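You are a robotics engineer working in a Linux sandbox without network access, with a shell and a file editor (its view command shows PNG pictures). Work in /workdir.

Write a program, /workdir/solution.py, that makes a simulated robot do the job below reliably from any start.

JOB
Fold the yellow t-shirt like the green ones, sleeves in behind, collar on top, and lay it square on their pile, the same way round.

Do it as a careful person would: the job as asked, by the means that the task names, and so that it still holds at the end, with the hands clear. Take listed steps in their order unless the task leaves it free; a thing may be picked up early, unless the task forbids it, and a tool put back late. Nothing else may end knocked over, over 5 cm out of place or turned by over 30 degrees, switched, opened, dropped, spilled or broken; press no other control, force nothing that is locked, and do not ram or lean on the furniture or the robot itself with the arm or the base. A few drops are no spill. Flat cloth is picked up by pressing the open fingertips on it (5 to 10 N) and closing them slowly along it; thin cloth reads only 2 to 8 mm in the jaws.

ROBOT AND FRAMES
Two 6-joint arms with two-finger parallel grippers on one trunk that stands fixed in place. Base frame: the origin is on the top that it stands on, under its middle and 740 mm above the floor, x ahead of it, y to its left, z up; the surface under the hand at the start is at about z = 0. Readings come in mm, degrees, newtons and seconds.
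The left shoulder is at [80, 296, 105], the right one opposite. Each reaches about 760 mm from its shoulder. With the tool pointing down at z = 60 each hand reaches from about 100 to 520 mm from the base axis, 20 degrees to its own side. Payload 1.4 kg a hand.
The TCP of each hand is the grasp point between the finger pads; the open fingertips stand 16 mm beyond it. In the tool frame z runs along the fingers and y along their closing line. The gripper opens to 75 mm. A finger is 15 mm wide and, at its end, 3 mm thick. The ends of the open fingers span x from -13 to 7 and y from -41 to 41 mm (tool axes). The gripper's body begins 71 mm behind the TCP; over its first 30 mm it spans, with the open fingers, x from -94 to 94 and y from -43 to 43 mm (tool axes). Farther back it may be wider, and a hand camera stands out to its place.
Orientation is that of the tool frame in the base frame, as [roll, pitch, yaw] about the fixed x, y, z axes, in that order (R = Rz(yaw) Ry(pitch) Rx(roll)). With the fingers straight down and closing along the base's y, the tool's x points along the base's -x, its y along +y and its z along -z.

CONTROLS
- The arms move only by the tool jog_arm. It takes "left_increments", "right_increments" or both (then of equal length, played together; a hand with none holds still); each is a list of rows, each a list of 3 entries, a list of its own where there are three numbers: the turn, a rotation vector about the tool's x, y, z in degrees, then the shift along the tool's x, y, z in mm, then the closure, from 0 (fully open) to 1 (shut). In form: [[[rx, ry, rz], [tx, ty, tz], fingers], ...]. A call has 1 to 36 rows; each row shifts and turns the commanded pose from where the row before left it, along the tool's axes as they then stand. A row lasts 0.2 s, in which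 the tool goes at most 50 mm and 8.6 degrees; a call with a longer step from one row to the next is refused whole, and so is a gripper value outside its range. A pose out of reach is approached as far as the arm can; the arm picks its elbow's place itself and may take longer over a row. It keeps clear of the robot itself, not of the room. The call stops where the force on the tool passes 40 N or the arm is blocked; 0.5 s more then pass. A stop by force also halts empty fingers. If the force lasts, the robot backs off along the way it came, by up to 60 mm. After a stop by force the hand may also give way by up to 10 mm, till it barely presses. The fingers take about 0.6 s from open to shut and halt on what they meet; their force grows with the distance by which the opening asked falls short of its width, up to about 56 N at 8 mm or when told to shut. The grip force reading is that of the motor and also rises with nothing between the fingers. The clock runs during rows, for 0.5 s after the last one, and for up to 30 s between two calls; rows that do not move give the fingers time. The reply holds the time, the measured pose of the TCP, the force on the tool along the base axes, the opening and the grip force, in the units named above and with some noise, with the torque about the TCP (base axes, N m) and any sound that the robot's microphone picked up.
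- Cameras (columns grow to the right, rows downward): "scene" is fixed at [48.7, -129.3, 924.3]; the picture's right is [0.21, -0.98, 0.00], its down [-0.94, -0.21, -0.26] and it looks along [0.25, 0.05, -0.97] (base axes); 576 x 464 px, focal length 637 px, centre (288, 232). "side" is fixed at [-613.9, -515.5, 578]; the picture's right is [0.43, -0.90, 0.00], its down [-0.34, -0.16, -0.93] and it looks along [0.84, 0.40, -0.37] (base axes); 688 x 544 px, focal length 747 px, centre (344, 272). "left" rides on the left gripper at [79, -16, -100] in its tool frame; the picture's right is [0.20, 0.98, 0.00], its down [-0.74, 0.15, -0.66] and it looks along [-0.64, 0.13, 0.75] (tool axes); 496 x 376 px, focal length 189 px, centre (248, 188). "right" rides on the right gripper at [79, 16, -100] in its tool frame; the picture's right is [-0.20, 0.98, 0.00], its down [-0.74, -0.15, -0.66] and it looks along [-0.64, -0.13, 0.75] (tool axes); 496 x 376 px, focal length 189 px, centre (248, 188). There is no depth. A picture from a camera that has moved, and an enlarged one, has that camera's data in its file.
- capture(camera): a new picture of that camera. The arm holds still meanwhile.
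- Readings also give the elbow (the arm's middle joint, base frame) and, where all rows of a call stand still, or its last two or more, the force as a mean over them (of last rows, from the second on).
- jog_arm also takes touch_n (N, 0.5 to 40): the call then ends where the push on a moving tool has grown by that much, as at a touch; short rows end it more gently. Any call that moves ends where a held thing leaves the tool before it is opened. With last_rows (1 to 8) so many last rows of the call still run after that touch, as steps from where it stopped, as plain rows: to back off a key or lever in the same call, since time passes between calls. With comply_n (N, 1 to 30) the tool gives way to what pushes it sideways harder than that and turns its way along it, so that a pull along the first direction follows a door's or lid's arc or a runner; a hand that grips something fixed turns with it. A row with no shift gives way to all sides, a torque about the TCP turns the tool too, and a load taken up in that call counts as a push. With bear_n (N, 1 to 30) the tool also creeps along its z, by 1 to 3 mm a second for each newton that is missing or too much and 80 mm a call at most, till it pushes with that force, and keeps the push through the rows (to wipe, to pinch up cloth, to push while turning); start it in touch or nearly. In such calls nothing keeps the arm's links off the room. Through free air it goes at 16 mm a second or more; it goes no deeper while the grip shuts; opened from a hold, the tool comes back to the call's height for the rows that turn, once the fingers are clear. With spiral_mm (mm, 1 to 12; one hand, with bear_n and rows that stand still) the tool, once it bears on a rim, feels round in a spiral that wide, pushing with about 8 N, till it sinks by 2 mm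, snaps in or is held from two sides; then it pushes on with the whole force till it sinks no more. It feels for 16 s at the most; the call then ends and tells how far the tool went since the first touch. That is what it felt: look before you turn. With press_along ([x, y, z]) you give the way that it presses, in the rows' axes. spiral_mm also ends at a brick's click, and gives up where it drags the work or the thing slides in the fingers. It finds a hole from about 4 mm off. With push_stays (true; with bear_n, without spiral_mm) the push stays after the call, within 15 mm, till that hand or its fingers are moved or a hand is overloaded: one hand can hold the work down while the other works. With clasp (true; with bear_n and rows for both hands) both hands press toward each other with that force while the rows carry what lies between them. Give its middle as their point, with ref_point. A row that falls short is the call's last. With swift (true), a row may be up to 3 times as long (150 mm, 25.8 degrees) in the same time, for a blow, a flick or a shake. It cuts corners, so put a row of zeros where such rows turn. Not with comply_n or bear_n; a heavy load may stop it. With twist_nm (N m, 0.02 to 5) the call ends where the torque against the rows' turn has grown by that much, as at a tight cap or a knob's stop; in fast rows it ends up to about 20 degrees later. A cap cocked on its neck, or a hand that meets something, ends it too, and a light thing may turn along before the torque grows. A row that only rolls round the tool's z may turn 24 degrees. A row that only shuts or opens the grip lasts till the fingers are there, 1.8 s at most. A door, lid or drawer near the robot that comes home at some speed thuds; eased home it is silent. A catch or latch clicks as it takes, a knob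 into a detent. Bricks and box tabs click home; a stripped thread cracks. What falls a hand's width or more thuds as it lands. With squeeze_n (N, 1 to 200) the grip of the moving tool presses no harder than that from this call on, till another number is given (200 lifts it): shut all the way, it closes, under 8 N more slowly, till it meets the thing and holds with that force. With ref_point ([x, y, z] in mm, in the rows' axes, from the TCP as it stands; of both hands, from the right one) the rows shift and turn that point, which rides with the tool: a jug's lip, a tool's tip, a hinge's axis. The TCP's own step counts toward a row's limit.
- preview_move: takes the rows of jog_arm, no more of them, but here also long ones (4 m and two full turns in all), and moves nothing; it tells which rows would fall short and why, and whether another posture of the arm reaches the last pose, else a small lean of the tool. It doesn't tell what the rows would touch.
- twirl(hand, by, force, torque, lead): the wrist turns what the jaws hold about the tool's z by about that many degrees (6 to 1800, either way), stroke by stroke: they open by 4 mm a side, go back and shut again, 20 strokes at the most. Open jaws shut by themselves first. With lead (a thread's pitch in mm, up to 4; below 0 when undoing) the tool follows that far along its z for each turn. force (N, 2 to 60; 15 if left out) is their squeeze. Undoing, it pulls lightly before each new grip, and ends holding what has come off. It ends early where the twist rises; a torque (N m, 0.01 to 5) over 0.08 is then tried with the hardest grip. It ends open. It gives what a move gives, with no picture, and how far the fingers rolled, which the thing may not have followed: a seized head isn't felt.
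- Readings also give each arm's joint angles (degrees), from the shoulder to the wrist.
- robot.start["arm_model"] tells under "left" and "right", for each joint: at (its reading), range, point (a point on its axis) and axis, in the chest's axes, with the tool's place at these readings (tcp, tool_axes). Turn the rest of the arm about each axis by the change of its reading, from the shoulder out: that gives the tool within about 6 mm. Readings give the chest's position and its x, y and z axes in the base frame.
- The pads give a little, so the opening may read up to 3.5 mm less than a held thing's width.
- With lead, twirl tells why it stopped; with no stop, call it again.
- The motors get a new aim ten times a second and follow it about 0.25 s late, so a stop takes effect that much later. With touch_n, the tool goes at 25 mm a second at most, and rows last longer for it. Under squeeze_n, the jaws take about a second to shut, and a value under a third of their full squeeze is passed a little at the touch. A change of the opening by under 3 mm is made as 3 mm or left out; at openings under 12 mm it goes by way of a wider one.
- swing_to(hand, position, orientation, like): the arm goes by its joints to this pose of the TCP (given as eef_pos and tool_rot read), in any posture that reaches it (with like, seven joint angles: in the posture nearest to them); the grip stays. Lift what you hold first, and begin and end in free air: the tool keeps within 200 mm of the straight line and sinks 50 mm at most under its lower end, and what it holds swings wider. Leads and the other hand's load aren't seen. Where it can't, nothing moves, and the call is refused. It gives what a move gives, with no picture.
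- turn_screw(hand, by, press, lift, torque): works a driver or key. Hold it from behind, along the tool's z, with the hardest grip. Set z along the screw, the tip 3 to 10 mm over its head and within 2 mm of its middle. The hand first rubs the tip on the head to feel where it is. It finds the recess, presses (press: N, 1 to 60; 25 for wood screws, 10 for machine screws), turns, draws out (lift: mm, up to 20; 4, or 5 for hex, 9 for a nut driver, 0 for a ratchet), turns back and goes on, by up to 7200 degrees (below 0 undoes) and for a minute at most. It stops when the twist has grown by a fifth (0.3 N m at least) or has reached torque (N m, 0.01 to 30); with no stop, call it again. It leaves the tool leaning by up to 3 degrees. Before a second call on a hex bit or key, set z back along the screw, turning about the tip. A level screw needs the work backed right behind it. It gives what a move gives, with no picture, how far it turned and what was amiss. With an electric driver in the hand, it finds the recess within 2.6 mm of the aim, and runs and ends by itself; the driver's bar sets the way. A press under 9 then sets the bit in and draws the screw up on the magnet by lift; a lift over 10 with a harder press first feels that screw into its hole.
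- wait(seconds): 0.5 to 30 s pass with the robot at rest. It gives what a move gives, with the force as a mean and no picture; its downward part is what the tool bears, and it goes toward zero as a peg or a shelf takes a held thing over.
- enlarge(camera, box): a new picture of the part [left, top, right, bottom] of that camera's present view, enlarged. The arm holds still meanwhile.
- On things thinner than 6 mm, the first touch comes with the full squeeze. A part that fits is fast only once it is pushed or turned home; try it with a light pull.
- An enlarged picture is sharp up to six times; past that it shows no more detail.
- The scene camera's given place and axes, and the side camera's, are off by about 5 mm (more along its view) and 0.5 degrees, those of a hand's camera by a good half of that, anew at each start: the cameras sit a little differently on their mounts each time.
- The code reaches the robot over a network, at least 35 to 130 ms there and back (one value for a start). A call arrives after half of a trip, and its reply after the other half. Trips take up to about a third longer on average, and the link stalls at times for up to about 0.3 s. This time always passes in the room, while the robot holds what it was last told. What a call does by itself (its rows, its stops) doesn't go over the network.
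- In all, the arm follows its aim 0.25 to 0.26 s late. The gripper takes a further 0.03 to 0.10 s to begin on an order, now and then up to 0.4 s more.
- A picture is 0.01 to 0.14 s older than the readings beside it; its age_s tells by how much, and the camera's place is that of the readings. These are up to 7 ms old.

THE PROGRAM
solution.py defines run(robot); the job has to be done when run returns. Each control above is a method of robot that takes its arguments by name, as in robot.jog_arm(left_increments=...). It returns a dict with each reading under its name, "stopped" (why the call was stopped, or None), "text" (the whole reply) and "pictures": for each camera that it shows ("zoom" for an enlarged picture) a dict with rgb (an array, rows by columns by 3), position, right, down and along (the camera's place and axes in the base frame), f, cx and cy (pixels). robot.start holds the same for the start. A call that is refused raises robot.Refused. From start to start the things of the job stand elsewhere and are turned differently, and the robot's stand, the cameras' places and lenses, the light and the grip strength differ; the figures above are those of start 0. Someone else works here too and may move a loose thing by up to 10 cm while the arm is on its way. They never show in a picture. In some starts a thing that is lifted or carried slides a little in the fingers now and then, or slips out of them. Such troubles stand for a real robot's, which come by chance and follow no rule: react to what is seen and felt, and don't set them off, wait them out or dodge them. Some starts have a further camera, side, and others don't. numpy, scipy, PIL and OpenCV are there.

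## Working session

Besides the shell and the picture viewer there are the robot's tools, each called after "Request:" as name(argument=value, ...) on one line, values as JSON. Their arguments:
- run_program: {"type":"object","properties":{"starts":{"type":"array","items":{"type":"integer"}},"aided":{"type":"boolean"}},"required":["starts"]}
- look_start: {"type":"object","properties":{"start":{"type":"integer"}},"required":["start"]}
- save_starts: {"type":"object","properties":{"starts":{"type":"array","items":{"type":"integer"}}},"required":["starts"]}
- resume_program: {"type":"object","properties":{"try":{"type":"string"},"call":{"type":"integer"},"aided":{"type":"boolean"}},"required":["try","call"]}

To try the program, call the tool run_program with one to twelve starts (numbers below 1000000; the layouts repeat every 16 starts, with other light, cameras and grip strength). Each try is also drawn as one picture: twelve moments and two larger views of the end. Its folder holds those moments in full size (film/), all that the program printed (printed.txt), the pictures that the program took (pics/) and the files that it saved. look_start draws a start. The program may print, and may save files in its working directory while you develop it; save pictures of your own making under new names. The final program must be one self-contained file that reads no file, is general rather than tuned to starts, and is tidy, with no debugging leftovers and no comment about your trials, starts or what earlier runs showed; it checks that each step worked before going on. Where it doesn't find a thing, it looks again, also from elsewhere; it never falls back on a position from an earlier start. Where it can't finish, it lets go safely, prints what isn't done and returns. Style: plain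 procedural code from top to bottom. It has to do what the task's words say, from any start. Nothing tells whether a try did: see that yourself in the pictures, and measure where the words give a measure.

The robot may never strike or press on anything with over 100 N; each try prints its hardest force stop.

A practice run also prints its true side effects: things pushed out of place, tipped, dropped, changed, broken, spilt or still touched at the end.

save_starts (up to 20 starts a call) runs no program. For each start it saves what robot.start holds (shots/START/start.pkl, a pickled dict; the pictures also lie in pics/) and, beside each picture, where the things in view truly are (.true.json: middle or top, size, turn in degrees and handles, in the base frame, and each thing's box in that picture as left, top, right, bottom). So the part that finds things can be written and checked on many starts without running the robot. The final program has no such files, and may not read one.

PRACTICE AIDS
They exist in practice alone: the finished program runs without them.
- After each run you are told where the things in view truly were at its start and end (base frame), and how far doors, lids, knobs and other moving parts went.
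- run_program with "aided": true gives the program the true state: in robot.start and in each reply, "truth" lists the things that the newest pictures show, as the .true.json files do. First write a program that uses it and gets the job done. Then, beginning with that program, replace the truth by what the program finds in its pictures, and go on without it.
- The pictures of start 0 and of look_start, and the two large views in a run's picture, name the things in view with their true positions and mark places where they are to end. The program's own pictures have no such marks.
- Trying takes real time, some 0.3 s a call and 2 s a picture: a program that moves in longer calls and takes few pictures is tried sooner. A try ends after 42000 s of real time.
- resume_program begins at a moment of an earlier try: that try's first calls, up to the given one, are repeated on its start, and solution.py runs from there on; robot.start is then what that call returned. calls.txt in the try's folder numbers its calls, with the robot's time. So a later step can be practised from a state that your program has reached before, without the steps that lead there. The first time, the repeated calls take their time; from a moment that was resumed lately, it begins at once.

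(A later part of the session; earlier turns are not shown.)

```bash
cd /workdir; sed -n 520,1060p solution.py
```

```text
    return tuple(np.clip(np.rint(np.nan_to_num((places - GRID[0, 0]) / CELL)), 0, np.array(GRID.shape[:2]) - 1).astype(int).T)


def project(picture, points):
    """Pixel (column, row) and depth of points (..., 3)."""
    d = np.asarray(points, float) - picture["position"]
    depth = d @ np.asarray(picture["along"], float)
    scale = picture["f"] / np.maximum(depth, 1.0)
    return np.stack([picture["cx"] + scale * (d @ np.asarray(picture["right"], float)),
                     picture["cy"] + scale * (d @ np.asarray(picture["down"], float))], -1), depth


def sample(picture, xy, z):
    """The picture's colours at places (rows, columns, 2) of a level plane, and which of them it shows."""
    pixels, depth = project(picture, np.concatenate([xy, np.full(xy.shape[:2] + (1,), float(z))], -1))
    rgb = np.asarray(picture["rgb"], np.float32)
    shown = (depth > 20.0) & (pixels > 1.0).all(-1) & (pixels < np.array(rgb.shape[1::-1]) - 1.0).all(-1)
    pixels = np.clip(pixels - 0.5, -5.0, 5000.0).astype(np.float32)
    return cv2.remap(cv2.GaussianBlur(rgb, (0, 0), 0.8), pixels[..., 0], pixels[..., 1], cv2.INTER_LINEAR), shown


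def tints(colours):
    """How yellow and how green colours are, whatever their brightness."""
    r, g, b = np.moveaxis(np.log(colours + 4.0), -1, 0)
    return (g - b) - 0.6 * (r - g), g - r


def largest_patch(mask, least=1.0):
    """The largest patch of a mask, with those that have at least this share of its size."""
    labels, count = ndimage.label(ndimage.binary_opening(mask, iterations=1))
    if not count:
        return np.zeros_like(mask)
    sizes = np.bincount(labels.ravel())[1:]
    return ndimage.binary_fill_holes(np.isin(labels, 1 + np.flatnonzero(sizes >= least * sizes.max())))


def yellow_mask(colours, shown, least):
    """Where the yellow cloth is, told from the bare table round it."""
    yellow, green = tints(colours)
    lit = shown & (colours.max(-1) > 0.3 * np.percentile(colours.max(-1)[shown], 80))
    warm = lit & (green < -0.03)
    if warm.sum() < 200:
        return np.zeros_like(shown)
    table, cloth = np.percentile(yellow[warm], [20.0, 99.0])
    if cloth - table < 0.2:
        return np.zeros_like(shown)
    for _ in range(3):
        mask = largest_patch(shown & (green < 0.0) & (colours.max(-1) > 25.0) & (yellow > 0.5 * (table + cloth)), least)
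        rim = ndimage.binary_dilation(mask, iterations=12) & ~ndimage.binary_dilation(mask, iterations=3) & warm
        if mask.sum() < 50 or rim.sum() < 50:
            break
        table, cloth = np.median(yellow[rim]), np.median(yellow[mask])
    return mask


def outline_of(mask):
    contour = max(cv2.findContours(mask.astype(np.uint8), cv2.RETR_EXTERNAL, cv2.CHAIN_APPROX_NONE)[0], key=len)[:, 0]
    return GRID[contour[:, 1], contour[:, 0]]


def on_table(xy):
    return (xy @ TO_WALL[:2] < WALL - 3.0) & (xy @ TO_WALL[:2] > -240.0)


def with_hidden_corners(mask, shown):
    """The mask with the corners that the picture's border cuts off: their two edges are carried on until they meet."""
    outline, whole = outline_of(mask), mask.astype(np.uint8)
    cut = ndimage.binary_dilation(~shown, iterations=3)[cells_of(outline)]
    for first in np.flatnonzero(cut & ~np.roll(cut, 1)):
        count = np.argmin(np.roll(cut, -first))
        a, p, q, b = np.roll(outline, -first, axis=0)[np.array([-40, 0, count, count + 40]) % len(outline)]
        lengths = np.linalg.lstsq(np.stack([unit(p - a), unit(b - q)], 1), q - p, rcond=None)[0]
        if count > 5 and (0.0 < lengths).all() and (lengths < 170.0).all():
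            cv2.fillConvexPoly(whole, np.transpose(cells_of(np.array([p, p + lengths[0] * unit(p - a), q]))[::-1]).astype(np.int32), 1)
    return ndimage.binary_fill_holes(whole)


def shirt_in(picture, z=4.0, least=1.0):
    """The places that the yellow shirt and its print cover, its outline, and where the bare table shows; or None."""
    colours, in_view = sample(picture, GRID, z)
    shown = in_view & on_table(GRID)
    mask = yellow_mask(colours, shown, least) if shown.any() else shown
    if mask.sum() * CELL ** 2 < 4000.0:
        return None
    sealed = ndimage.binary_fill_holes(mask | ndimage.binary_closing(mask, iterations=6))
    printed = ndimage.binary_opening(sealed & (colours[..., 2] > colours[..., 0] + 3.0) & (colours[..., 2] > colours[..., 1]))
    mask = with_hidden_corners(ndimage.binary_fill_holes(mask | printed), in_view)
    warmth, light = np.log((colours[..., 0] + 4.0) / (colours[..., 2] + 4.0)), colours.max(-1)
    bare = shown & ~mask & (warmth > np.median(warmth[shown & ~mask]) - 0.16) & (light > 0.42 * np.median(light[shown]))
    return {"mask": mask, "points": GRID[mask], "outline": outline_of(mask), "area": mask.sum() * CELL ** 2, "print": GRID[printed],
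            "bare": bare, "colours": colours, "picture": picture}


def edges_along(points, origin, axis, stations):
    """The cloth's right and left edges (offsets to the left of an axis) at stations along that axis."""
    along, across = (points - origin) @ axis, (points - origin) @ left_of(axis)
    slices = [across[np.abs(along - v) <= 2.5] for v in stations]
    return np.array([(s.min(), s.max()) if len(s) else (np.nan, np.nan) for s in slices])


def stitched(shirt, middle, inward, offsets, edge):
    """Whether a line of stitches runs just inside an edge; edge is how far inward it lies at offsets from its middle."""
    along, steps = np.arange(offsets[0], offsets[-1]), np.arange(-45.0, 70.0)
    colours, _ = sample(shirt["picture"], middle - along[:, None, None] * left_of(inward) + steps[:, None] * inward, 6.0)
    line = ndimage.gaussian_filter(np.log(colours[..., :2].sum(-1) + 8.0), (4.0, 1.2), order=(0, 2))
    near = np.abs(steps - np.interp(along, offsets, edge)[:, None] - 16.0) < 8.0
    return np.percentile((line * near).max(1), 15.0) > 0.012


def reach_past(shirt, places, out):
    """How far the cloth reaches past places, along out; nan where something hides its edge."""
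    past = np.array([edges_along(shirt["points"], place, -left_of(out), [0.0])[0, 1] for place in places])
    return np.where(shirt["bare"][cells_of(places + np.outer(past + 9.0, out))], past, np.nan)


def body_frame(shirt, axis):
    """The middle of the hem, the direction to the collar, the width and the length of a shirt that lies flat."""
    points = shirt["points"]
    hem = points.mean(0)
    for _ in range(3):
        hem = hem + axis * np.percentile((points - hem) @ axis, 1.0)
        stations = np.arange(35.0, 230.0, 8.0)
        edges = edges_along(points, hem, axis, stations)
        seen = np.isfinite(edges[:, 0])
        slope, offset = np.polyfit(stations[seen], edges[seen].mean(1), 1)
        hem, axis = hem + offset * left_of(axis), unit(axis + slope * left_of(axis))
    ends = edges_along(points, hem, -left_of(axis), np.arange(-60.0, 61.0, 10.0))
    start = np.nanmedian(ends[:, 0])
    return {"hem": hem + start * axis, "axis": axis, "width": np.nanmedian(edges[:, 1] - edges[:, 0]) + CELL,
            "length": np.nanpercentile(ends[:, 1], 75) - start + CELL}


def wrinkles_in(shirt, box):
    """How deeply wrinkles shade the top of a folded shirt, apart from its collar and its print."""
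    colours, local = shirt["colours"], (GRID - box["middle"]) @ frame_of(box["axis"]).T
    unprinted = ~ndimage.binary_dilation(colours[..., 2] > 0.8 * colours[..., 0], iterations=4)
    plain = unprinted & (np.abs(local) < 0.5 * box["size"] - 16.0).all(-1)
    light = np.log(colours[..., 0] + 4.0)
    broad, fine = (ndimage.gaussian_filter(light * plain, s) / (ndimage.gaussian_filter(1.0 * plain, s) + 1e-6) for s in (9.0, 1.8))
    shade = np.maximum(broad - fine, 0.0)[plain & (np.linalg.norm(local - [0.5 * box["size"][0], 0.0], axis=-1) > 62.0)]
    return np.sqrt((shade ** 2).sum() / max(len(shade), 1))


def box_of(shirt, axis):
    """The rectangle that a folded shirt fills, with how fully it does, how far anything sticks out, and its wrinkles."""
    origin = shirt["points"].mean(0)
    best = None
    for turn in np.arange(-24.0, 25.0, 1.0):
        way = toward(heading(axis) + turn)
        frame = np.array([way, left_of(way)])
        local = (shirt["points"] - origin) @ frame.T
        low, high = np.percentile(local, [1.5, 98.5], axis=0)
        size = (high - low) / 0.97
        if best is None or size.prod() < best["size"].prod():
            best = {"middle": origin + 0.5 * (low + high) @ frame, "axis": way, "size": size, "fill": shirt["area"] / size.prod(),
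                    "out": (np.abs(local - 0.5 * (low + high)) - 0.5 * size).max()}
    return {**best, "wrinkles": wrinkles_in(shirt, best)}


def edge_under(picture, tips, inward, gap):
    """How far inside the cloth's edge the point between the fingertips stands, along inward; None if no edge shows.

    Fingers that stand a wide gap apart throw their shadow on the edge, which is then sought farther beside them."""
    steps = np.arange(-62.0, 62.5, 1.0)
    near = left_of(inward) * np.sign(left_of(inward) @ (np.asarray(picture["position"], float)[:2] - tips[:2]))
    beside = np.arange(14.0, 32.0, 2.0) if gap > 51.0 else np.arange(6.0, 15.0, 2.0)
    colours, _ = sample(picture, tips[:2] + steps[None, :, None] * inward + beside[:, None, None] * near, tips[2] + 2.0)
    yellow = np.median(tints(colours)[0], axis=0)
    yellow = np.clip(yellow, *np.percentile(yellow, [20.0, 80.0]))
    rise = np.convolve(yellow, np.repeat([1.0, -1.0], 12) / 12.0, "valid")
    return -(steps[np.argmax(rise)] + 11.5) if rise.max() > 0.1 else None


def plate_seen(picture, hand):
    """Where the inner end of an arm's base plate seems to be, and where it is; None if it is out of view."""
    x, y = np.meshgrid(np.arange(-25.0, 145.5, 0.5), np.arange(145.0, 265.5, 0.5), indexing="ij")
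    plate = (np.abs(x - foot(hand)[0]) < 35.0) & (y > 200.0)
    colours, shown = sample(picture, np.stack([x, SIDE[hand] * y], -1)[50:-50, 50:-50], 2.0)
    if shown.mean() < 0.3:
        return None
    dark, bright = np.percentile(colours.sum(-1)[shown], [3.0, 80.0])
    vote = shown * np.clip(4.0 * (0.5 * (dark + bright) - colours.sum(-1)) / (bright - dark + 1.0), -1.0, 1.0)
    fit = cv2.matchTemplate(2.0 * plate.astype(np.float32) - 1.0, vote.astype(np.float32), cv2.TM_CCORR) / np.abs(vote).sum()
    if fit.max() < 0.8:
        return None
    shift = 25.0 - 0.5 * np.array(np.unravel_index(np.argmax(fit), fit.shape))
    place = np.array([foot(hand)[0], 200.0 * SIDE[hand], 2.0])
    return place + [shift[0], SIDE[hand] * shift[1], 0.0], place


def remounted(picture, error):
    """The picture with its camera shifted (mm) and turned (degrees) by error."""
    turn = Rot.from_rotvec(error[3:], degrees=True)
    axes = {k: turn.apply(np.array(picture[k], float)) for k in ("right", "down", "along")}
    return {**picture, **axes, "position": np.asarray(picture["position"], float) + error[:3]}


def scene_error(picture):
    """How the scene camera sits on its mount, judged by the robot's own base plates."""
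    marks = [mark for mark in (plate_seen(picture, hand) for hand in SIDE) if mark]

    def misfit(error):
        pixels = [project(remounted(picture, error), true)[0] - project(picture, seen)[0] for seen, true in marks]
        return np.concatenate(pixels + [error / [5.0, 5.0, 8.0, 0.5, 0.5, 0.5]])

    return optimize.least_squares(misfit, np.zeros(6)).x


# ---------------------------------------------------------------- the pile
# A folded shirt is known by its middle and the direction to its collar.

PILE_TOP = 40.0
FOLDED = np.array([228.0, 186.0])
PILE_CORNER = np.array([112.0, 88.0])
HALF_TOP = np.array([[-110.0, 0.0], [-109.0, 76.0], [-99.0, 86.0], [88.0, 89.0], [98.0, 63.0], [110.0, 50.0], [100.0, 24.0], [98.0, 0.0]])


def frame_of(axis):
    return np.array([axis, left_of(axis)])


def rays_to_plane(picture, pixels, z):
    """Where pixels (n, 2) lie on a level plane."""
    slopes = (pixels - [picture["cx"], picture["cy"]]) / picture["f"]
    rays = slopes @ np.array([picture["right"], picture["down"]], float) + picture["along"]
    position = np.asarray(picture["position"], float)
    return position[:2] + rays[:, :2] * ((z - position[2]) / np.minimum(rays[:, 2:], -1e-3))


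def green_mask(colours, shown):
    """Where the green cloth is, and where there is light enough to tell."""
    light = colours.sum(-1)
    r, g, b = np.moveaxis(np.log(colours + 4.0), -1, 0)
    lit = shown & (light > 0.3 * np.percentile(light[shown], 70))
    return (g - r > max(np.percentile((g - r)[lit], 20.0) + 0.14, 0.04)) & (g - b > 0.04), lit


def green_top(picture):
    """The upper face of the pile: places that it covers, places of its print, and pixels of its free edge."""
    colours, shown = sample(picture, GRID, PILE_TOP)
    if (shown & on_table(GRID)).sum() < 5000:
        return None
    greenish, lit = green_mask(colours, shown & on_table(GRID))
    green, light = largest_patch(lit & greenish), colours.sum(-1)
    if green.sum() * CELL ** 2 < 5000.0:
        return None
    blue = lit & (colours[..., 2] > 1.16 * colours[..., 1]) & ndimage.binary_dilation(green, iterations=8)
    top = largest_patch(green & (light > 0.72 * np.median(light[green])) | ndimage.binary_dilation(blue, iterations=2))
    hidden = ~shown | ndimage.binary_opening(~lit & ~greenish, iterations=3)
    free = top & ~ndimage.binary_erosion(top) & ~ndimage.binary_dilation(hidden, iterations=4)
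    if blue.sum() < 30 or free.sum() < 60:
        return None
    return GRID[top], GRID[blue], project(picture, np.column_stack([GRID[free], np.full(free.sum(), PILE_TOP)]))[0][::2]


def pile_corner(picture, tips, axis):
    """Where the right corner of the pile's crease lies, as the fingertips will find it; None if it doesn't show."""
    steps = np.arange(-140.0, 140.0, CELL)
    colours, shown = sample(picture, tips[:2] + steps[:, None, None] * axis + steps[None, :, None] * left_of(axis), PILE_TOP - 4.0)
    greenish, lit = green_mask(colours, shown)
    green = largest_patch(greenish & lit)
    columns = np.flatnonzero(green.any(0))
    if len(columns) < 25:
        return None
    return tips[:2] + np.median(steps[np.argmax(green[:, columns[10:40]], axis=0)]) * axis + steps[columns[0]] * left_of(axis)


def off_outline(points, middle, axis):
    """How far points lie from the outline of a folded shirt."""
    local = np.stack([(points - middle) @ axis, np.abs((points - middle) @ left_of(axis))], 1)
    return segment_distance(local[:, None], HALF_TOP[:-1], HALF_TOP[1:]).min(1)


def drooped(picture, tips, droop):
    """A hand's picture, with the hand turned about its fingertips (degrees about x and y) and raised (mm) by droop."""
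    turn, lever = np.array([droop[0], droop[1], 0.0]), np.asarray(picture["position"], float) - tips
    return remounted(picture, np.concatenate([Rot.from_rotvec(turn, degrees=True).apply(lever) - lever + droop[2] * UP, turn]))


def pile_in(picture, tips, known=None):
    """The pile in a hand's picture, as the fingertips will find it, with the hand's droop; None if it doesn't show.

    known is where its middle has been found from close by."""
    top = green_top(picture)
    if top is None:
        return None
    covered, printed, edge = top

    def misfit(x):
        off = off_outline(rays_to_plane(drooped(picture, tips, x[3:]), edge, PILE_TOP), x[:2], toward(x[2]))
        return np.concatenate([off / 4.0, x[3:] / [3.0, 3.0, 10.0], np.tile((x[:2] - known) / 4.0, 20) if known is not None else []])

    middle = covered.mean(0)
    to_collar = middle - printed.mean(0)
    fits = [optimize.least_squares(misfit, [*middle, heading(to_collar) + turn, 0.0, 0.0, 0.0], loss="soft_l1", f_scale=0.7, max_nfev=25)
            for turn in (-40.0, 0.0, 40.0)]
    x = min(fits, key=lambda fit: fit.cost).x
    fit = np.percentile(misfit(x)[:len(edge)], 80)
    sure = np.linalg.norm(to_collar - 43.0 * toward(x[2])) < 15.0 and fit < 1.5 and np.abs(x[3:5]).max() < 10.0
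    return {"middle": x[:2] if sure else middle, "axis": toward(x[2]), "droop": x[3:], "sure": sure}


# ---------------------------------------------------------------- spreading the shirt out
# The shirt is laid face down between the robot and the wall, with its hem toward the wall.

OUT = TO_WALL[:2]
ALONG = -left_of(OUT)
MIDDLE, HEM, HEM_SPAN = 213.0, 430.0, 282.0
CHEST = np.array([260.0, 0.0])
PATIENCE = 3300.0


def spot(along, out):
    return along * ALONG + out * OUT


def scene_picture(robot):
    return remounted(picture_of(robot, "scene"), room["scene error"])


def look(robot):
    """The yellow shirt as it lies; if the scene camera misses it, the right hand's camera looks round."""
    shirt = shirt_in(scene_picture(robot))
    if shirt is None:
        let_go(robot)
        shirt = shirt_in(scene_picture(robot))
    for along in (MIDDLE, MIDDLE + 250.0, MIDDLE - 200.0):
        if shirt is None:
            shirt = shirt_in(look_from(robot, view_of(spot(along, 200.0))))
    if shirt is None:
        raise Unfinished("the yellow t-shirt can't be seen")
    return shirt


def face_up(shirt):
    return len(shirt["print"]) * CELL ** 2 > 300.0


def end_of(shirt, way):
    """The shirt's farthest end in a direction."""
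    return shirt["points"][np.argmax(shirt["points"] @ way)]


def far_end(shirt, hold):
    """Of the ends that lie far from where the shirt was drawn to, the one most to the left."""
    distances = np.linalg.norm(shirt["outline"] - hold, axis=1)
    ends = shirt["outline"][(distances == ndimage.maximum_filter1d(distances, 21, mode="wrap")) & (distances > 0.78 * distances.max())]
    return ends[np.argmax(ends @ left_of(shirt["points"].mean(0) - hold))]


def by_hands(a, b):
    """Two places, each with the hand that is to take it."""
    return dict(zip(SIDE, sorted((a, b), key=lambda place: -place[1])))


def open_hem(shirt):
    """The hem's corners (hand -> corner) and the way from them to the collar, if the hem lies open; else None."""
    found, offsets = [], np.arange(-110.0, 111.0, 10.0)
    for turn in np.arange(-180.0, 180.0, 15.0):
        a, b = (end_of(shirt, toward(heading(OUT) + turn + k)) for k in (39.0, -39.0))
        if not 255.0 < np.linalg.norm(b - a) < 345.0:
            continue
        middle, axis = 0.5 * (a + b), -left_of(unit(b - a))
        edge = edges_along(shirt["points"], middle, -left_of(axis), offsets)[:, 0]
        askew = np.abs(edges_along(shirt["points"], middle, axis, [50.0, 90.0, 130.0]) - [-153.0, 153.0])
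        square = abs(turn) < 50.0 and (askew < 45.0).all() and shirt["area"] > 85000.0
        if not (np.abs(edge) < 35.0).all() or face_up(shirt) and (np.abs(frame_of(axis) @ (shirt["print"].mean(0) - middle) - CHEST) > 75.0).any():
            continue
        sewn = np.abs(edge).mean() < 18.0 and stitched(shirt, middle, axis, offsets, edge)
        if square or sewn:
            cost = np.abs(edge).mean() + 0.1 * min(abs(turn), 90.0) + (0.5 * askew.mean() if square else 130.0 - 0.25 * np.linalg.norm(b - a))
            found.append((cost - 45.0 * sewn, by_hands(a, b), axis))
    return min(found, key=lambda f: f[0])[1:] if found else None


def lies_flat(shirt):
    """The body's frame if the shirt lies spread out and face down where it can be folded, else None."""
    if shirt["area"] < 127000.0 or face_up(shirt):
        return None
    body = body_frame(shirt, -OUT)
    widths = np.diff(edges_along(shirt["points"], body["hem"], body["axis"], np.arange(40.0, 230.0, 20.0)))
    sleeves = np.nanmax(np.abs(edges_along(shirt["points"], body["hem"], body["axis"], np.arange(250.0, 360.0, 10.0))), axis=0)
    in_place = abs(body["hem"] @ ALONG - MIDDLE) < 30.0 and abs(body["hem"] @ OUT - HEM) < 28.0 and -body["axis"] @ OUT > 0.985
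    whole = 308.0 < body["width"] < 340.0 and 405.0 < body["length"] < 450.0 and (np.abs(widths - body["width"]) < 24.0).all()
    return body if in_place and whole and (sleeves > 0.5 * body["width"] + 15.0).all() else None


def take_ends(robot, shirt, ends):
    """Pinches the shirt just inside ends of it (hand -> end). False if a hand gets no hold.

    A hand that has caught several layers takes only the upper one instead, farther in."""
    inward = {h: unit(shirt["points"][np.linalg.norm(shirt["points"] - end, axis=1) < 60.0].mean(0) - end) for h, end in ends.items()}
    grips = grips_for({h: (end + 22.0 * inward[h], heading(inward[h]), 90.0) for h, end in ends.items()})
    if take_hold(robot, grips, inward) is None:
        return False
    thick = {h: changed(g, g[:2] + 18.0 * inward[h]) for h, g in grips.items() if last[h + "_finger_gap"] > 3.3}
    if thick:
        let_go(robot, gap=36.0, hands=list(thick), stay=True)
    return not thick or take_hold(robot, thick, inward, gap=28.0) is not None


def take_loose_end(robot, shirt):
    """Pinches the loose end that lies over a heap at its deepest notch: lightly, and deeper if the hand stays empty.

    One finger is set well past the end, so that it gathers the end instead of sliding over it."""
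    sides = spatial.ConvexHull(shirt["outline"]).equations
    depths = -(shirt["outline"] @ sides[:, :2].T + sides[:, 2])
    notch = np.argmax(depths.min(1))
    inward = -sides[np.argmin(depths[notch]), :2]
    line = -left_of(toward(facing("right", shirt["outline"][notch])))
    for depth, past, z in ((15.0, 13.0, 25.0), (15.0, 13.0, 19.0), (12.0, 18.0, 13.0), (12.0, 13.0, 6.0)):
        xy = shirt["outline"][notch] + depth * inward + np.copysign(past, line @ inward) * line
        grips = grips_for({"right": (xy, heading(line), 45.0)}, z)
        if grips and pinch(robot, grips, {"right": inward}, gap=62.0, clear=50.0, press=False) and holds("right"):
            if move(robot, {"right": [changed(aim["right"], z=90.0)]}) and holds("right"):
                return True
        let_go(robot, gap=40.0, hands=["right"], stay=True)
    return False


def draw_out(robot):
    """Hangs the shirt from the right hand and lays it down long, so that its far end lies before the left hand."""
    ways = [(aim["right"][:2], max(aim["right"][2], 120.0)), (spot(235.0, 174.0), 420.0), (spot(172.0, 253.0), 510.0),
            (spot(95.0, 360.0), 490.0), (spot(371.0, -21.0), 25.0)]
    return carry(robot, {"right": [held_at("right", xy, z) for xy, z in ways]}, 260.0)


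def lay_by_diagonal(robot, shirt, way):
    """Draws a crumpled shirt out by one end after another, each time by the one that hung lowest, until it lies
    at its full length. Then it is hung between these two ends and laid down. It is first taken at its end toward way."""
    ends = [end_of(shirt, toward(heading(way) + turn)) for turn in (0.0, -60.0, 60.0, -120.0, 180.0)]
    for draws_left in (2, 1, 0):
        if not holds("right"):
            if not any(take_ends(robot, shirt, {"right": end}) for end in ends) or not draw_out(robot):
                return
            shirt = look(robot)
        lengths = np.linalg.norm(shirt["outline"] - aim["right"][:2], axis=1)
        ends = [shirt["outline"][np.argmax(lengths)]]
        if lengths.max() > 424.0 or not draws_left:
            return lay_by_ends(robot, shirt, {"left": ends[0]})
        let_go(robot, hands=["right"], stay=True)


def span():
    return np.linalg.norm(measured("left")[:2] - measured("right")[:2])


def abreast(width, *places):
    """Routes that keep the hands side by side, a width apart, through places (way out from the robot, height)."""
    return leaned_apart({h: [held_at(h, spot(MIDDLE - 0.5 * s * width, out), z) for out, z in places] for h, s in SIDE.items()})


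def swung_round(routes):
    """The routes with a way into them on which the hands swing round each other instead of closing in."""
    now, then = (np.array([poses[hand][:3] for hand in SIDE]) for poses in (aim, {h: route[0] for h, route in routes.items()}))
    lines = [(ends[0] - ends[1])[:2] for ends in (now, then)]
    lead = {hand: [] for hand in SIDE}
    for s in (0.2, 0.45, 0.7):
        middle = (1.0 - s) * now.mean(0) + s * then.mean(0)
        half = 0.5 * np.linalg.norm(lines, axis=1) @ [1.0 - s, s] * toward(heading(lines[0]) + s * wrap(heading(lines[1]) - heading(lines[0])))
        for hand, side in SIDE.items():
            lead[hand].append(held_at(hand, middle[:2] + side * half, middle[2]))
    return {hand: poses + routes[hand] for hand, poses in leaned_apart(lead).items()}


def lay_by_ends(robot, shirt, ends):
    """Takes ends of the shirt (hand -> end), hangs it taut between the hands and lays it down toward the robot."""
    if not take_ends(robot, shirt, ends):
        return
    width = np.clip(span() - 20.0, 220.0, 410.0)
    if not carry(robot, swung_round(abreast(width, (275.0, 300.0), (400.0, 380.0), (420.0, 360.0))), 240.0, rest=2):
        return
    lag = width - span()
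    while width < 400.0 and width - span() < lag + 16.0:
        width += 20.0
        if not carry(robot, abreast(width, (420.0, 360.0)), 120.0):
            return
    width = min(width, span() + lag)
    routes = abreast(width, (395.0, 340.0))
    if carry(robot, {h: routes[h] + end for h, end in abreast(width - 20.0, (115.0, 22.0)).items()}, 260.0):
        let_go(robot)


def lay_by_hem(robot, corners, axis):
    """Hangs the shirt from its hem's corners (hand -> corner) and lays it down away from the robot. False if it fails."""
    inward = {h: unit(unit(corners[OTHER[h]] - corners[h]) + axis) for h in SIDE}
    held = take_hold(robot, grips_for({h: (corners[h] + 22.0 * inward[h], heading(axis), 90.0) for h in SIDE}), inward)
    if held is None or not carry(robot, swung_round(abreast(HEM_SPAN, (250.0, 400.0), (75.0, 480.0))), 260.0, rest=2):
        return False
    routes = abreast(HEM_SPAN, (HEM - 420.0, 450.0), (HEM - 36.0, 48.0), (HEM - 16.0, 12.0))
    for hand, route in routes.items():
        hold = held[hand][0]
        for pose in route[1:]:
            pose[2] += hold[2] + max(droop_of(hand, pose) - droop_of(hand, hold), 0.0)
    if not carry(robot, routes, 260.0):
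        return False
    let_go(robot, {hand: 8.0 * OUT - 12.0 * side * ALONG for hand, side in SIDE.items()})
    return True


def next_ends(shirt, lay):
    """The two ends by which a shirt that lies partly open is to be hung after a lay of some kind.

    The sleeves are sought, since the hem falls open below them."""
    left, right = (end_of(shirt, -side * ALONG - 0.4 * OUT) for side in SIDE.values())
    if lay == "hem":
        return {"left": left, "right": right}
    apex = end_of(shirt, OUT)
    near, far = sorted((left, right), key=lambda end: np.linalg.norm(end - apex))
    return by_hands(apex, near if lay != "diagonal" and np.linalg.norm(near - apex) > 245.0 else far)


def first_way(shirt, lay):
    """Toward where the end lies by which a shirt is first drawn out, after a lay of some kind.

    It comes to lie face down if the right hand ends up at its right side; each draw changes the side."""
    if lay == "hem":
        return (-ALONG if face_up(shirt) else ALONG) - 0.4 * OUT
    return {"none": -ALONG, "diagonal": OUT}.get(lay, ALONG)


def spread_out(robot):
    """Brings the shirt to lie flat and face down. Returns how it is seen and its body's frame."""
    lays = ["none"]
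    for _ in range(50):
        shirt = look(robot)
        body = lies_flat(shirt)
        if body:
            return shirt, body
        if last["time"] > PATIENCE:
            break
        stuck = lays.count("hem") > 3 or lays.count("missed") > 2 or lays[-1] == "hem" and (face_up(shirt) or shirt["area"] < 114000.0)
        hem = None if holds("right") or stuck or lays[-2:] == ["hem", "hem"] else open_hem(shirt)
        if hem:
            lays.append("hem" if lay_by_hem(robot, *hem) else "missed")
        elif len(lays) > 1 and not stuck and lays.count("ends") < (5 if shirt["area"] > 90000.0 else 2) and shirt["area"] > 60000.0:
            lay_by_ends(robot, shirt, next_ends(shirt, lays[-1]))
            lays.append("ends")
        elif shirt["area"] < 34000.0 and len(lays) < 3 and not face_up(shirt) and not holds("right") and take_loose_end(robot, shirt):
            lays.append("diagonal")
            if draw_out(robot):
```

```bash
cd /workdir; sed -n 1060,1345p solution.py
```

```text
            if draw_out(robot):
                shirt = look(robot)
                lay_by_ends(robot, shirt, {"left": far_end(shirt, aim["right"][:2])})
        else:
            lay_by_diagonal(robot, shirt, first_way(shirt, lays[-1]))
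            lays = ["none", "drawn", "diagonal"]
        let_go(robot)
    raise Unfinished("the t-shirt would not spread out flat")


# ---------------------------------------------------------------- folding
# The shirt lies face down. Its sides are folded in with their sleeves, and its shoulders are then laid on its hem.

SHORT = 20.0
SLEEVE = 260.0
FLIP_SPIN = {"left": 70.0, "right": -65.0}


def crease_at(stations):
    """How far from the middle line the sides are folded: the hem stays wider than the shoulders that are to lie on it."""
    return 85.5 - 0.018 * stations


def places_on(body, stations, offsets):
    """Places at stations along the body's middle line and offsets to the left of it."""
    return body["hem"] + np.stack(np.broadcast_arrays(stations, offsets), -1) @ frame_of(body["axis"])


def side_edge(shirt, body, side, stations):
    """How far from the body's middle line the cloth ends on one side (1 left of the axis, -1 right)."""
    return np.nan_to_num(side * edges_along(shirt["points"], body["hem"], body["axis"], stations)[:, int(side > 0)])


def hem_edge(shirt, body, offset):
    """The station at which the cloth begins, at an offset to the left of the body's middle line."""
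    starts = edges_along(shirt["points"], body["hem"], -left_of(body["axis"]), np.array([-6.0, 0.0, 6.0]) - offset)[:, 0]
    return np.median(np.nan_to_num(starts))


def near_hem(shirt, body, side, more=0.0):
    """The place on one side's edge that lies a finger's width from the hem, or more: its station and its offset."""
    offset = side_edge(shirt, body, side, [28.0])[0]
    station = np.clip(hem_edge(shirt, body, side * (offset - 20.0)) + 18.0, 5.0, 60.0) + more
    return station, side_edge(shirt, body, side, [station])[0]


def on_sleeve(shirt, body, side):
    """The place on one sleeve's edge by which it takes the shoulder along: its station and its offset."""
    stations = np.arange(275.0, 345.0, 5.0)
    offsets = side_edge(shirt, body, side, stations)
    near_mast = np.maximum(140.0 - np.linalg.norm(places_on(body, stations, side * (offsets - 10.0)), axis=1), 0.0)
    best = np.argmax(offsets + 0.6 * stations - 5.0 * near_mast)
    return stations[best], offsets[best]


def followed(body, side, before, after):
    """The body's frame, turned about the collar as far as a fold on one side has dragged the edge on the other."""
    stations, out = np.arange(20.0, 230.0, 10.0), -side * left_of(body["axis"])
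    edge = places_on(body, stations, -side * side_edge(before, body, -side, stations))
    shifts = reach_past(after, edge, out) / (1.0 - stations / 460.0)
    hem = body["hem"] + (np.nanmedian(shifts) if np.isfinite(shifts).sum() > 3 else 0.0) * out
    return {**body, "hem": hem, "axis": unit(places_on(body, 460.0, 0.0) - hem)}


def draw_to_crease(robot, before, body, side, places):
    """Draws a held flap on until its fold lies on the crease; each hand minds the part of it that is nearest.

    A shoulder that stays out is brought in by drawing the sleeve toward the hem."""
    stations, out = np.arange(20.0, 380.0, 10.0), side * left_of(body["axis"])
    for first in (True, False, False):
        shirt = shirt_in(scene_picture(robot), least=0.05)
        past = np.full(len(stations), np.nan)
        if shirt:
            past = reach_past(shirt, places_on(followed(body, side, before, shirt), stations, side * crease_at(stations)), out)
        more = {hand: np.array([SHORT * first, 0.0]) for hand in places}
        for hand, (station, _) in places.items():
            mine = past[np.isfinite(past) & (np.abs(stations - station - 20.0) < 85.0)]
            if len(mine) > 2:
                shoulder = mine[-3:].mean() - max(np.median(mine), 0.0) - 3.0 if station > SLEEVE else 0.0
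                more[hand] = np.clip([1.8 * np.median(mine), 2.5 * shoulder], [-8.0, 0.0], [36.0, 22.0])
        if not first and np.max(list(more.values())) < 8.0:
            break
        routes = {h: [changed(aim[h], aim[h][:2] - more[h] @ [out, body["axis"]], aim[h][2] - 8.0 * first)] for h in places}
        if not carry(robot, routes, 80.0, rest=1):
            return False
    return True


def to_fold_in(shirt, body, side):
    """The places on one side's edge by which it has to be folded in: hand -> (station, offset)."""
    stations = np.arange(15.0, body["length"] - 30.0, 5.0)
    offsets = side_edge(shirt, body, side, stations)
    excess = offsets - crease_at(stations)
    if np.percentile(excess, 30.0) > 40.0:
        droop = droop_of("left", places_on(body, 20.0, side * (offsets[0] - 20.0)))
        return {"left": near_hem(shirt, body, side, 0.9 * droop), "right": on_sleeve(shirt, body, side)}
    k = np.argmax(excess)
    return {"left" if stations[k] < 200.0 else "right": (stations[k], offsets[k])} if excess[k] > 20.0 else {}


def fold_in(robot, shirt, body, side, places):
    """Folds one side's edge in over the back. places: hand -> (station, offset) on that edge.

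    A sleeve that is held low is also drawn toward the hem, which brings its shoulder in; the second keeps above the first.
    An edge that is pinched askew is turned as its mirror image will lie."""
    out = side * left_of(body["axis"])
    wishes = {h: (places_on(body, station, side * (offset - 20.0)), heading(out), 24.0) for h, (station, offset) in places.items()}
    held = take_hold(robot, grips_for(wishes), {hand: -out for hand in places}, dict.fromkeys(places, 20.0))
    if held is None:
        return
    routes = {}
    for hand, (station, offset) in places.items():
        hold, depth = held[hand]
        beyond, sleeve = offset - crease_at(station), station > SLEEVE
        step = -max(2.0 * (beyond - depth) - SHORT * (1.8 if sleeve else 1.0), beyond + 4.0) * out
        if sleeve:
            height = 22.0 if side_edge(shirt, body, -side, [station])[0] > 130.0 else 44.0
            routes[hand] = arc(hand, hold, step - 0.3 * max(340.0 - station, 0.0) * body["axis"], height, 0.42, 30.0)
        else:
            askew = wrap(heading(closing_line(hand, hold, out)) - heading(out))
            routes[hand] = arc(hand, hold, step, 18.0, 0.42, 30.0, np.clip(-2.0 * askew, hold[5] - 95.0, hold[5] + 95.0))
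    if carry(robot, routes, 140.0) and draw_to_crease(robot, shirt, body, side, places):
        let_go(robot, {hand: -18.0 * out for hand in places}, gap=20.0)


def fold_sides(robot, shirt, body):
    """Folds both sides with their sleeves in behind. Returns the strip as it is seen and its frame, or None if it is not straight."""
    for folds_left in range(5, -1, -1):
        side, places = max(((side, to_fold_in(shirt, body, side)) for side in (-1.0, 1.0)), key=lambda wish: len(wish[1]))
        if not places or not folds_left:
            break
        fold_in(robot, shirt, body, side, places)
        before, shirt = shirt, look(robot)
        body = followed(body, side, before, shirt)
    stations = np.arange(200.0, 370.0, 10.0)
    width = np.median(side_edge(shirt, body, -1.0, stations) + side_edge(shirt, body, 1.0, stations))
    return (shirt, body) if not places and width > FOLDED[1] - 46.0 else None


def corner_ways(axis, degrees):
    """For each hand the way out of its corner of the collar's end, so far round from the axis toward that hand."""
    aside = -np.sign(left_of(axis) @ ALONG) * left_of(axis)
    return {hand: toward(degrees) @ [axis, side * aside] for hand, side in SIDE.items()}


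def take_shoulders(robot, corners, ways):
    """Pinches the strip's two shoulders (hand -> corner), each along its way out; the left hand makes room for the right."""
    held = {}
    for hand in SIDE:
        grips = grips_for({hand: (corners[hand] - 28.0 * ways[hand], heading(ways[hand]), 0.0)}, 2.0)
        grips = grips and {hand: within_reach(hand, tipped(hand, grips[hand], ways[hand], 6.0))[0]}
        hold = take_hold(robot, grips, {hand: -ways[hand]}, {hand: 28.0}, 44.0, 2.4)
        if hold is None:
            return None
        held[hand] = hold[hand][0]
        if hand == "left" and not carry(robot, {hand: [changed(held[hand], z=20.0, tilt=50.0, lean=-8.0)]}, 200.0):
            return None
    return held


def fold_over(robot, strip, body):
    """Lifts the strip by its shoulders, which draws the hem within easy reach, and lays them on the hem's corners.

    Returns for each hand the place on its side's edge that lies a finger's width from the hem; None if it has failed."""
    axis, across = body["axis"], left_of(body["axis"])
    corners = {hand: end_of(strip, way) for hand, way in corner_ways(axis, 65.0).items()}
    held = take_shoulders(robot, {h: corners[h] + 10.0 * (axis + s * across) for h, s in SIDE.items()}, corner_ways(axis, 45.0))
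    if held is None:
        return None

    longer = 0.4 * (held["left"] - held["right"])[:2] @ axis + 2.5

    def flipped(hand, step, z, share):
        """A hand's pose so far through the fold. The side that is held farther from the hem swings wider."""
        ahead, up = SIDE[hand] * longer * (toward(180.0 * share) - [1.0, 0.0])
        xy = held[hand][:2] + step + ahead * axis - 4.0 * SIDE[hand] * across
        return carried(hand, held[hand], xy, z + up, turn=share * FLIP_SPIN[hand])

    def routes_by(*steps):
        return leaned_apart({hand: [flipped(hand, *step) for step in steps] for hand in SIDE})

    if not carry(robot, routes_by((0.0, 40.0, 0.0), (10.0 * axis, 120.0, 0.25), (10.0 * axis, 200.0, 0.45)), 170.0):
        return None
    shirt = shirt_in(scene_picture(robot), least=0.05) or strip
    lower = {"hem": places_on(body, np.mean([hem_edge(shirt, body, offset) for offset in (-45.0, 0.0, 45.0)]), 0.0), "axis": axis}
    stations = np.arange(15.0, 70.0, 10.0)
    middle = 0.5 * np.median(side_edge(shirt, lower, 1.0, stations) - side_edge(shirt, lower, -1.0, stations))
    step = places_on(lower, -3.0, middle + 9.0) - np.mean(list(corners.values()), axis=0)
    hems = {h: places_on(lower, *np.multiply(near_hem(shirt, lower, -s), [1.0, -s])) for h, s in SIDE.items()}
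    laying = ((170.0, 200.0, 0.55), (85.0, 135.0, 0.8), (25.0, 70.0, 1.0), (0.0, 36.0, 1.0))
    if not set_down(robot, routes_by(*[(step + back * axis, z, share) for back, z, share in laying]), 170.0):
        return None
    let_go(robot, {hand: 26.0 * way for hand, way in corner_ways(-axis, 35.0).items()}, gap=20.0)
    return hems


def is_neat(box):
    """Whether a shirt that lies folded on the table is of about the right size, square and fairly smooth."""
    return (np.abs(box["size"] - FOLDED + [8.0, 11.0]) < [20.0, 21.0]).all() and box["fill"] > 0.88 and box["out"] < 20.0 and box["wrinkles"] < 0.052


def fold_up(robot, shirt, body):
    """Folds the flat shirt. Returns its box, with where in that box its hem's corners are; None if it is not neat."""
    strip = fold_sides(robot, shirt, body)
    if strip is None:
        return None
    shirt, body = strip
    for _ in range(2):
        hems = fold_over(robot, shirt, body)
        shirt = look(robot)
        box = box_of(shirt, -body["axis"])
        if box["size"][0] < body["length"] - 30.0:
            break
    if hems is None or not is_neat(box):
        return None
    return {**box, "hems": {hand: frame_of(box["axis"]) @ (hem - box["middle"]) for hand, hem in hems.items()}}


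# ---------------------------------------------------------------- bringing the pile within reach
# A pile that stands too far off for the left hand is slid nearer with two fingertips, and put back afterwards.
# It runs straight when it is pushed square to an edge, or by a corner along its diagonal.

FAR, NEAR = 792.0, 752.0


def left_reach(middle, axis):
    """How far the left hand has to reach to lay a shirt on a pile that stands so."""
    return max(reach("left", middle + np.array(place) @ frame_of(axis)) for place in ((-105.0, 62.0), (75.0, 62.0)))


def push_for(middle, axis, step, lead):
    """How to slide a pile by a step, with the fingertips leading by about so many degrees: a cost and the first touch."""
    way, frame = unit(step), frame_of(axis)
    beside, line = np.outer([27.0, -27.0], left_of(way)), frame @ way + 1e-6
    a, b = middle + beside + np.outer(((-0.5 * np.sign(line) * FOLDED - beside @ frame.T) / line).max(1), way)
    leads, rolls, flips = np.array([(k, roll, flip) for k in np.arange(-35.0, 26.0, 5.0) for roll in np.arange(-18.0, 19.0, 3.0) for flip in (0.0, 180.0)]).T
    turns = Rot.from_euler("ZXY", np.stack([np.full(len(leads), heading(a - b) - 90.0), rolls, -leads], 1), degrees=True)
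    axes = (turns * Rot.from_rotvec(np.outer(flips, UP), degrees=True)).as_matrix() @ DOWN
    poses = [pose_of("right", np.array([*(0.5 * (a + b) + shift), 20.0]), axes, max(opening(np.linalg.norm(a - b)), 0.0))
             for shift in (-10.0 * way, -55.0 * way, step)]
    cost = np.abs(lead - leads) + 0.15 * np.minimum(leads + 15.0, 0.0) ** 2 + 0.25 * rolls ** 2 + 0.02 * np.abs(poses[0][:, 5])
    cost -= 20.0 * np.minimum(np.min([slack("right", some) for some in poses], axis=0), 0.0)
    return cost.min(), poses[0][np.argmin(cost)]


def steps_home(pile, home):
    """The two pushes, square to its edges, that bring the pile to its home, in their better order; and their cost."""
    steps = [way * ((home - pile["middle"]) @ way) for way in frame_of(pile["axis"])]
    steps = [step for step in steps if np.linalg.norm(step) > 14.0]
    orders = [(sum(push_for(pile["middle"] + sum(order[:k]), pile["axis"], step, 15.0)[0] for k, step in enumerate(order)), order)
              for order in (steps, steps[::-1])]
    return min(orders, key=lambda order: order[0])


def step_nearer(pile):
    """The step that brings the pile within the left hand's reach: along its diagonal, or else across, which shears it more."""
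    middle, axis, found = pile["middle"], pile["axis"], []
    for degrees, cost in ((36.0, 0.0), (90.0, 150.0)):
        way = toward(heading(axis) + degrees)
        step = way * next((k for k in np.arange(20.0, 250.0, 10.0) if left_reach(middle + k * way, axis) < NEAR), 250.0)
        cost += push_for(middle, axis, step, 5.0)[0] + 3.0 * steps_home({**pile, "middle": middle + step}, middle)[0]
        found.append((cost + 0.5 * np.linalg.norm(step), step))
    return min(found, key=lambda f: f[0])[1]


def slide_pile(robot, middle, axis, step, lead):
    """Slides the pile by a step and returns where that has put its middle.

    The fingertips feel for the table and then keep just above it, at the lowest shirt."""
    touch = push_for(middle, axis, step, lead)[1]
    axes, way = axes_of("right", touch)[0], unit(step)
    front = max(22.0 * axes[:2, 2] @ way / axes[2, 2], 0.0)
    run_up, length = front + 32.0, np.linalg.norm(step) - front

    def at(along, z, lag=0.0):
        xy = touch[:2] + along * way
        return pose_of("right", np.array([*xy, z + droop_of("right", xy)]) + lag, axes, touch[6])

    if not move(robot, {"right": route_to("right", at(-run_up, 40.0), 130.0)}, speed=300.0):
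        return middle
    lag = np.append(0.5 * (aim["right"] - measured("right"))[:2], 0.0)
    move(robot, {"right": [at(-run_up, -10.0, lag)]}, speed=50.0)
    height, lag[2] = min(measured("right")[2] - at(-run_up, 0.0)[2], 10.0) + 3.0, 2.0
    stations = np.linspace(15.0 - run_up, length, int((length + run_up) / 20.0) + 1)
    for along in [-run_up, *stations]:
        if not move(robot, {"right": [at(along, height, lag)]}, speed=120.0):
```

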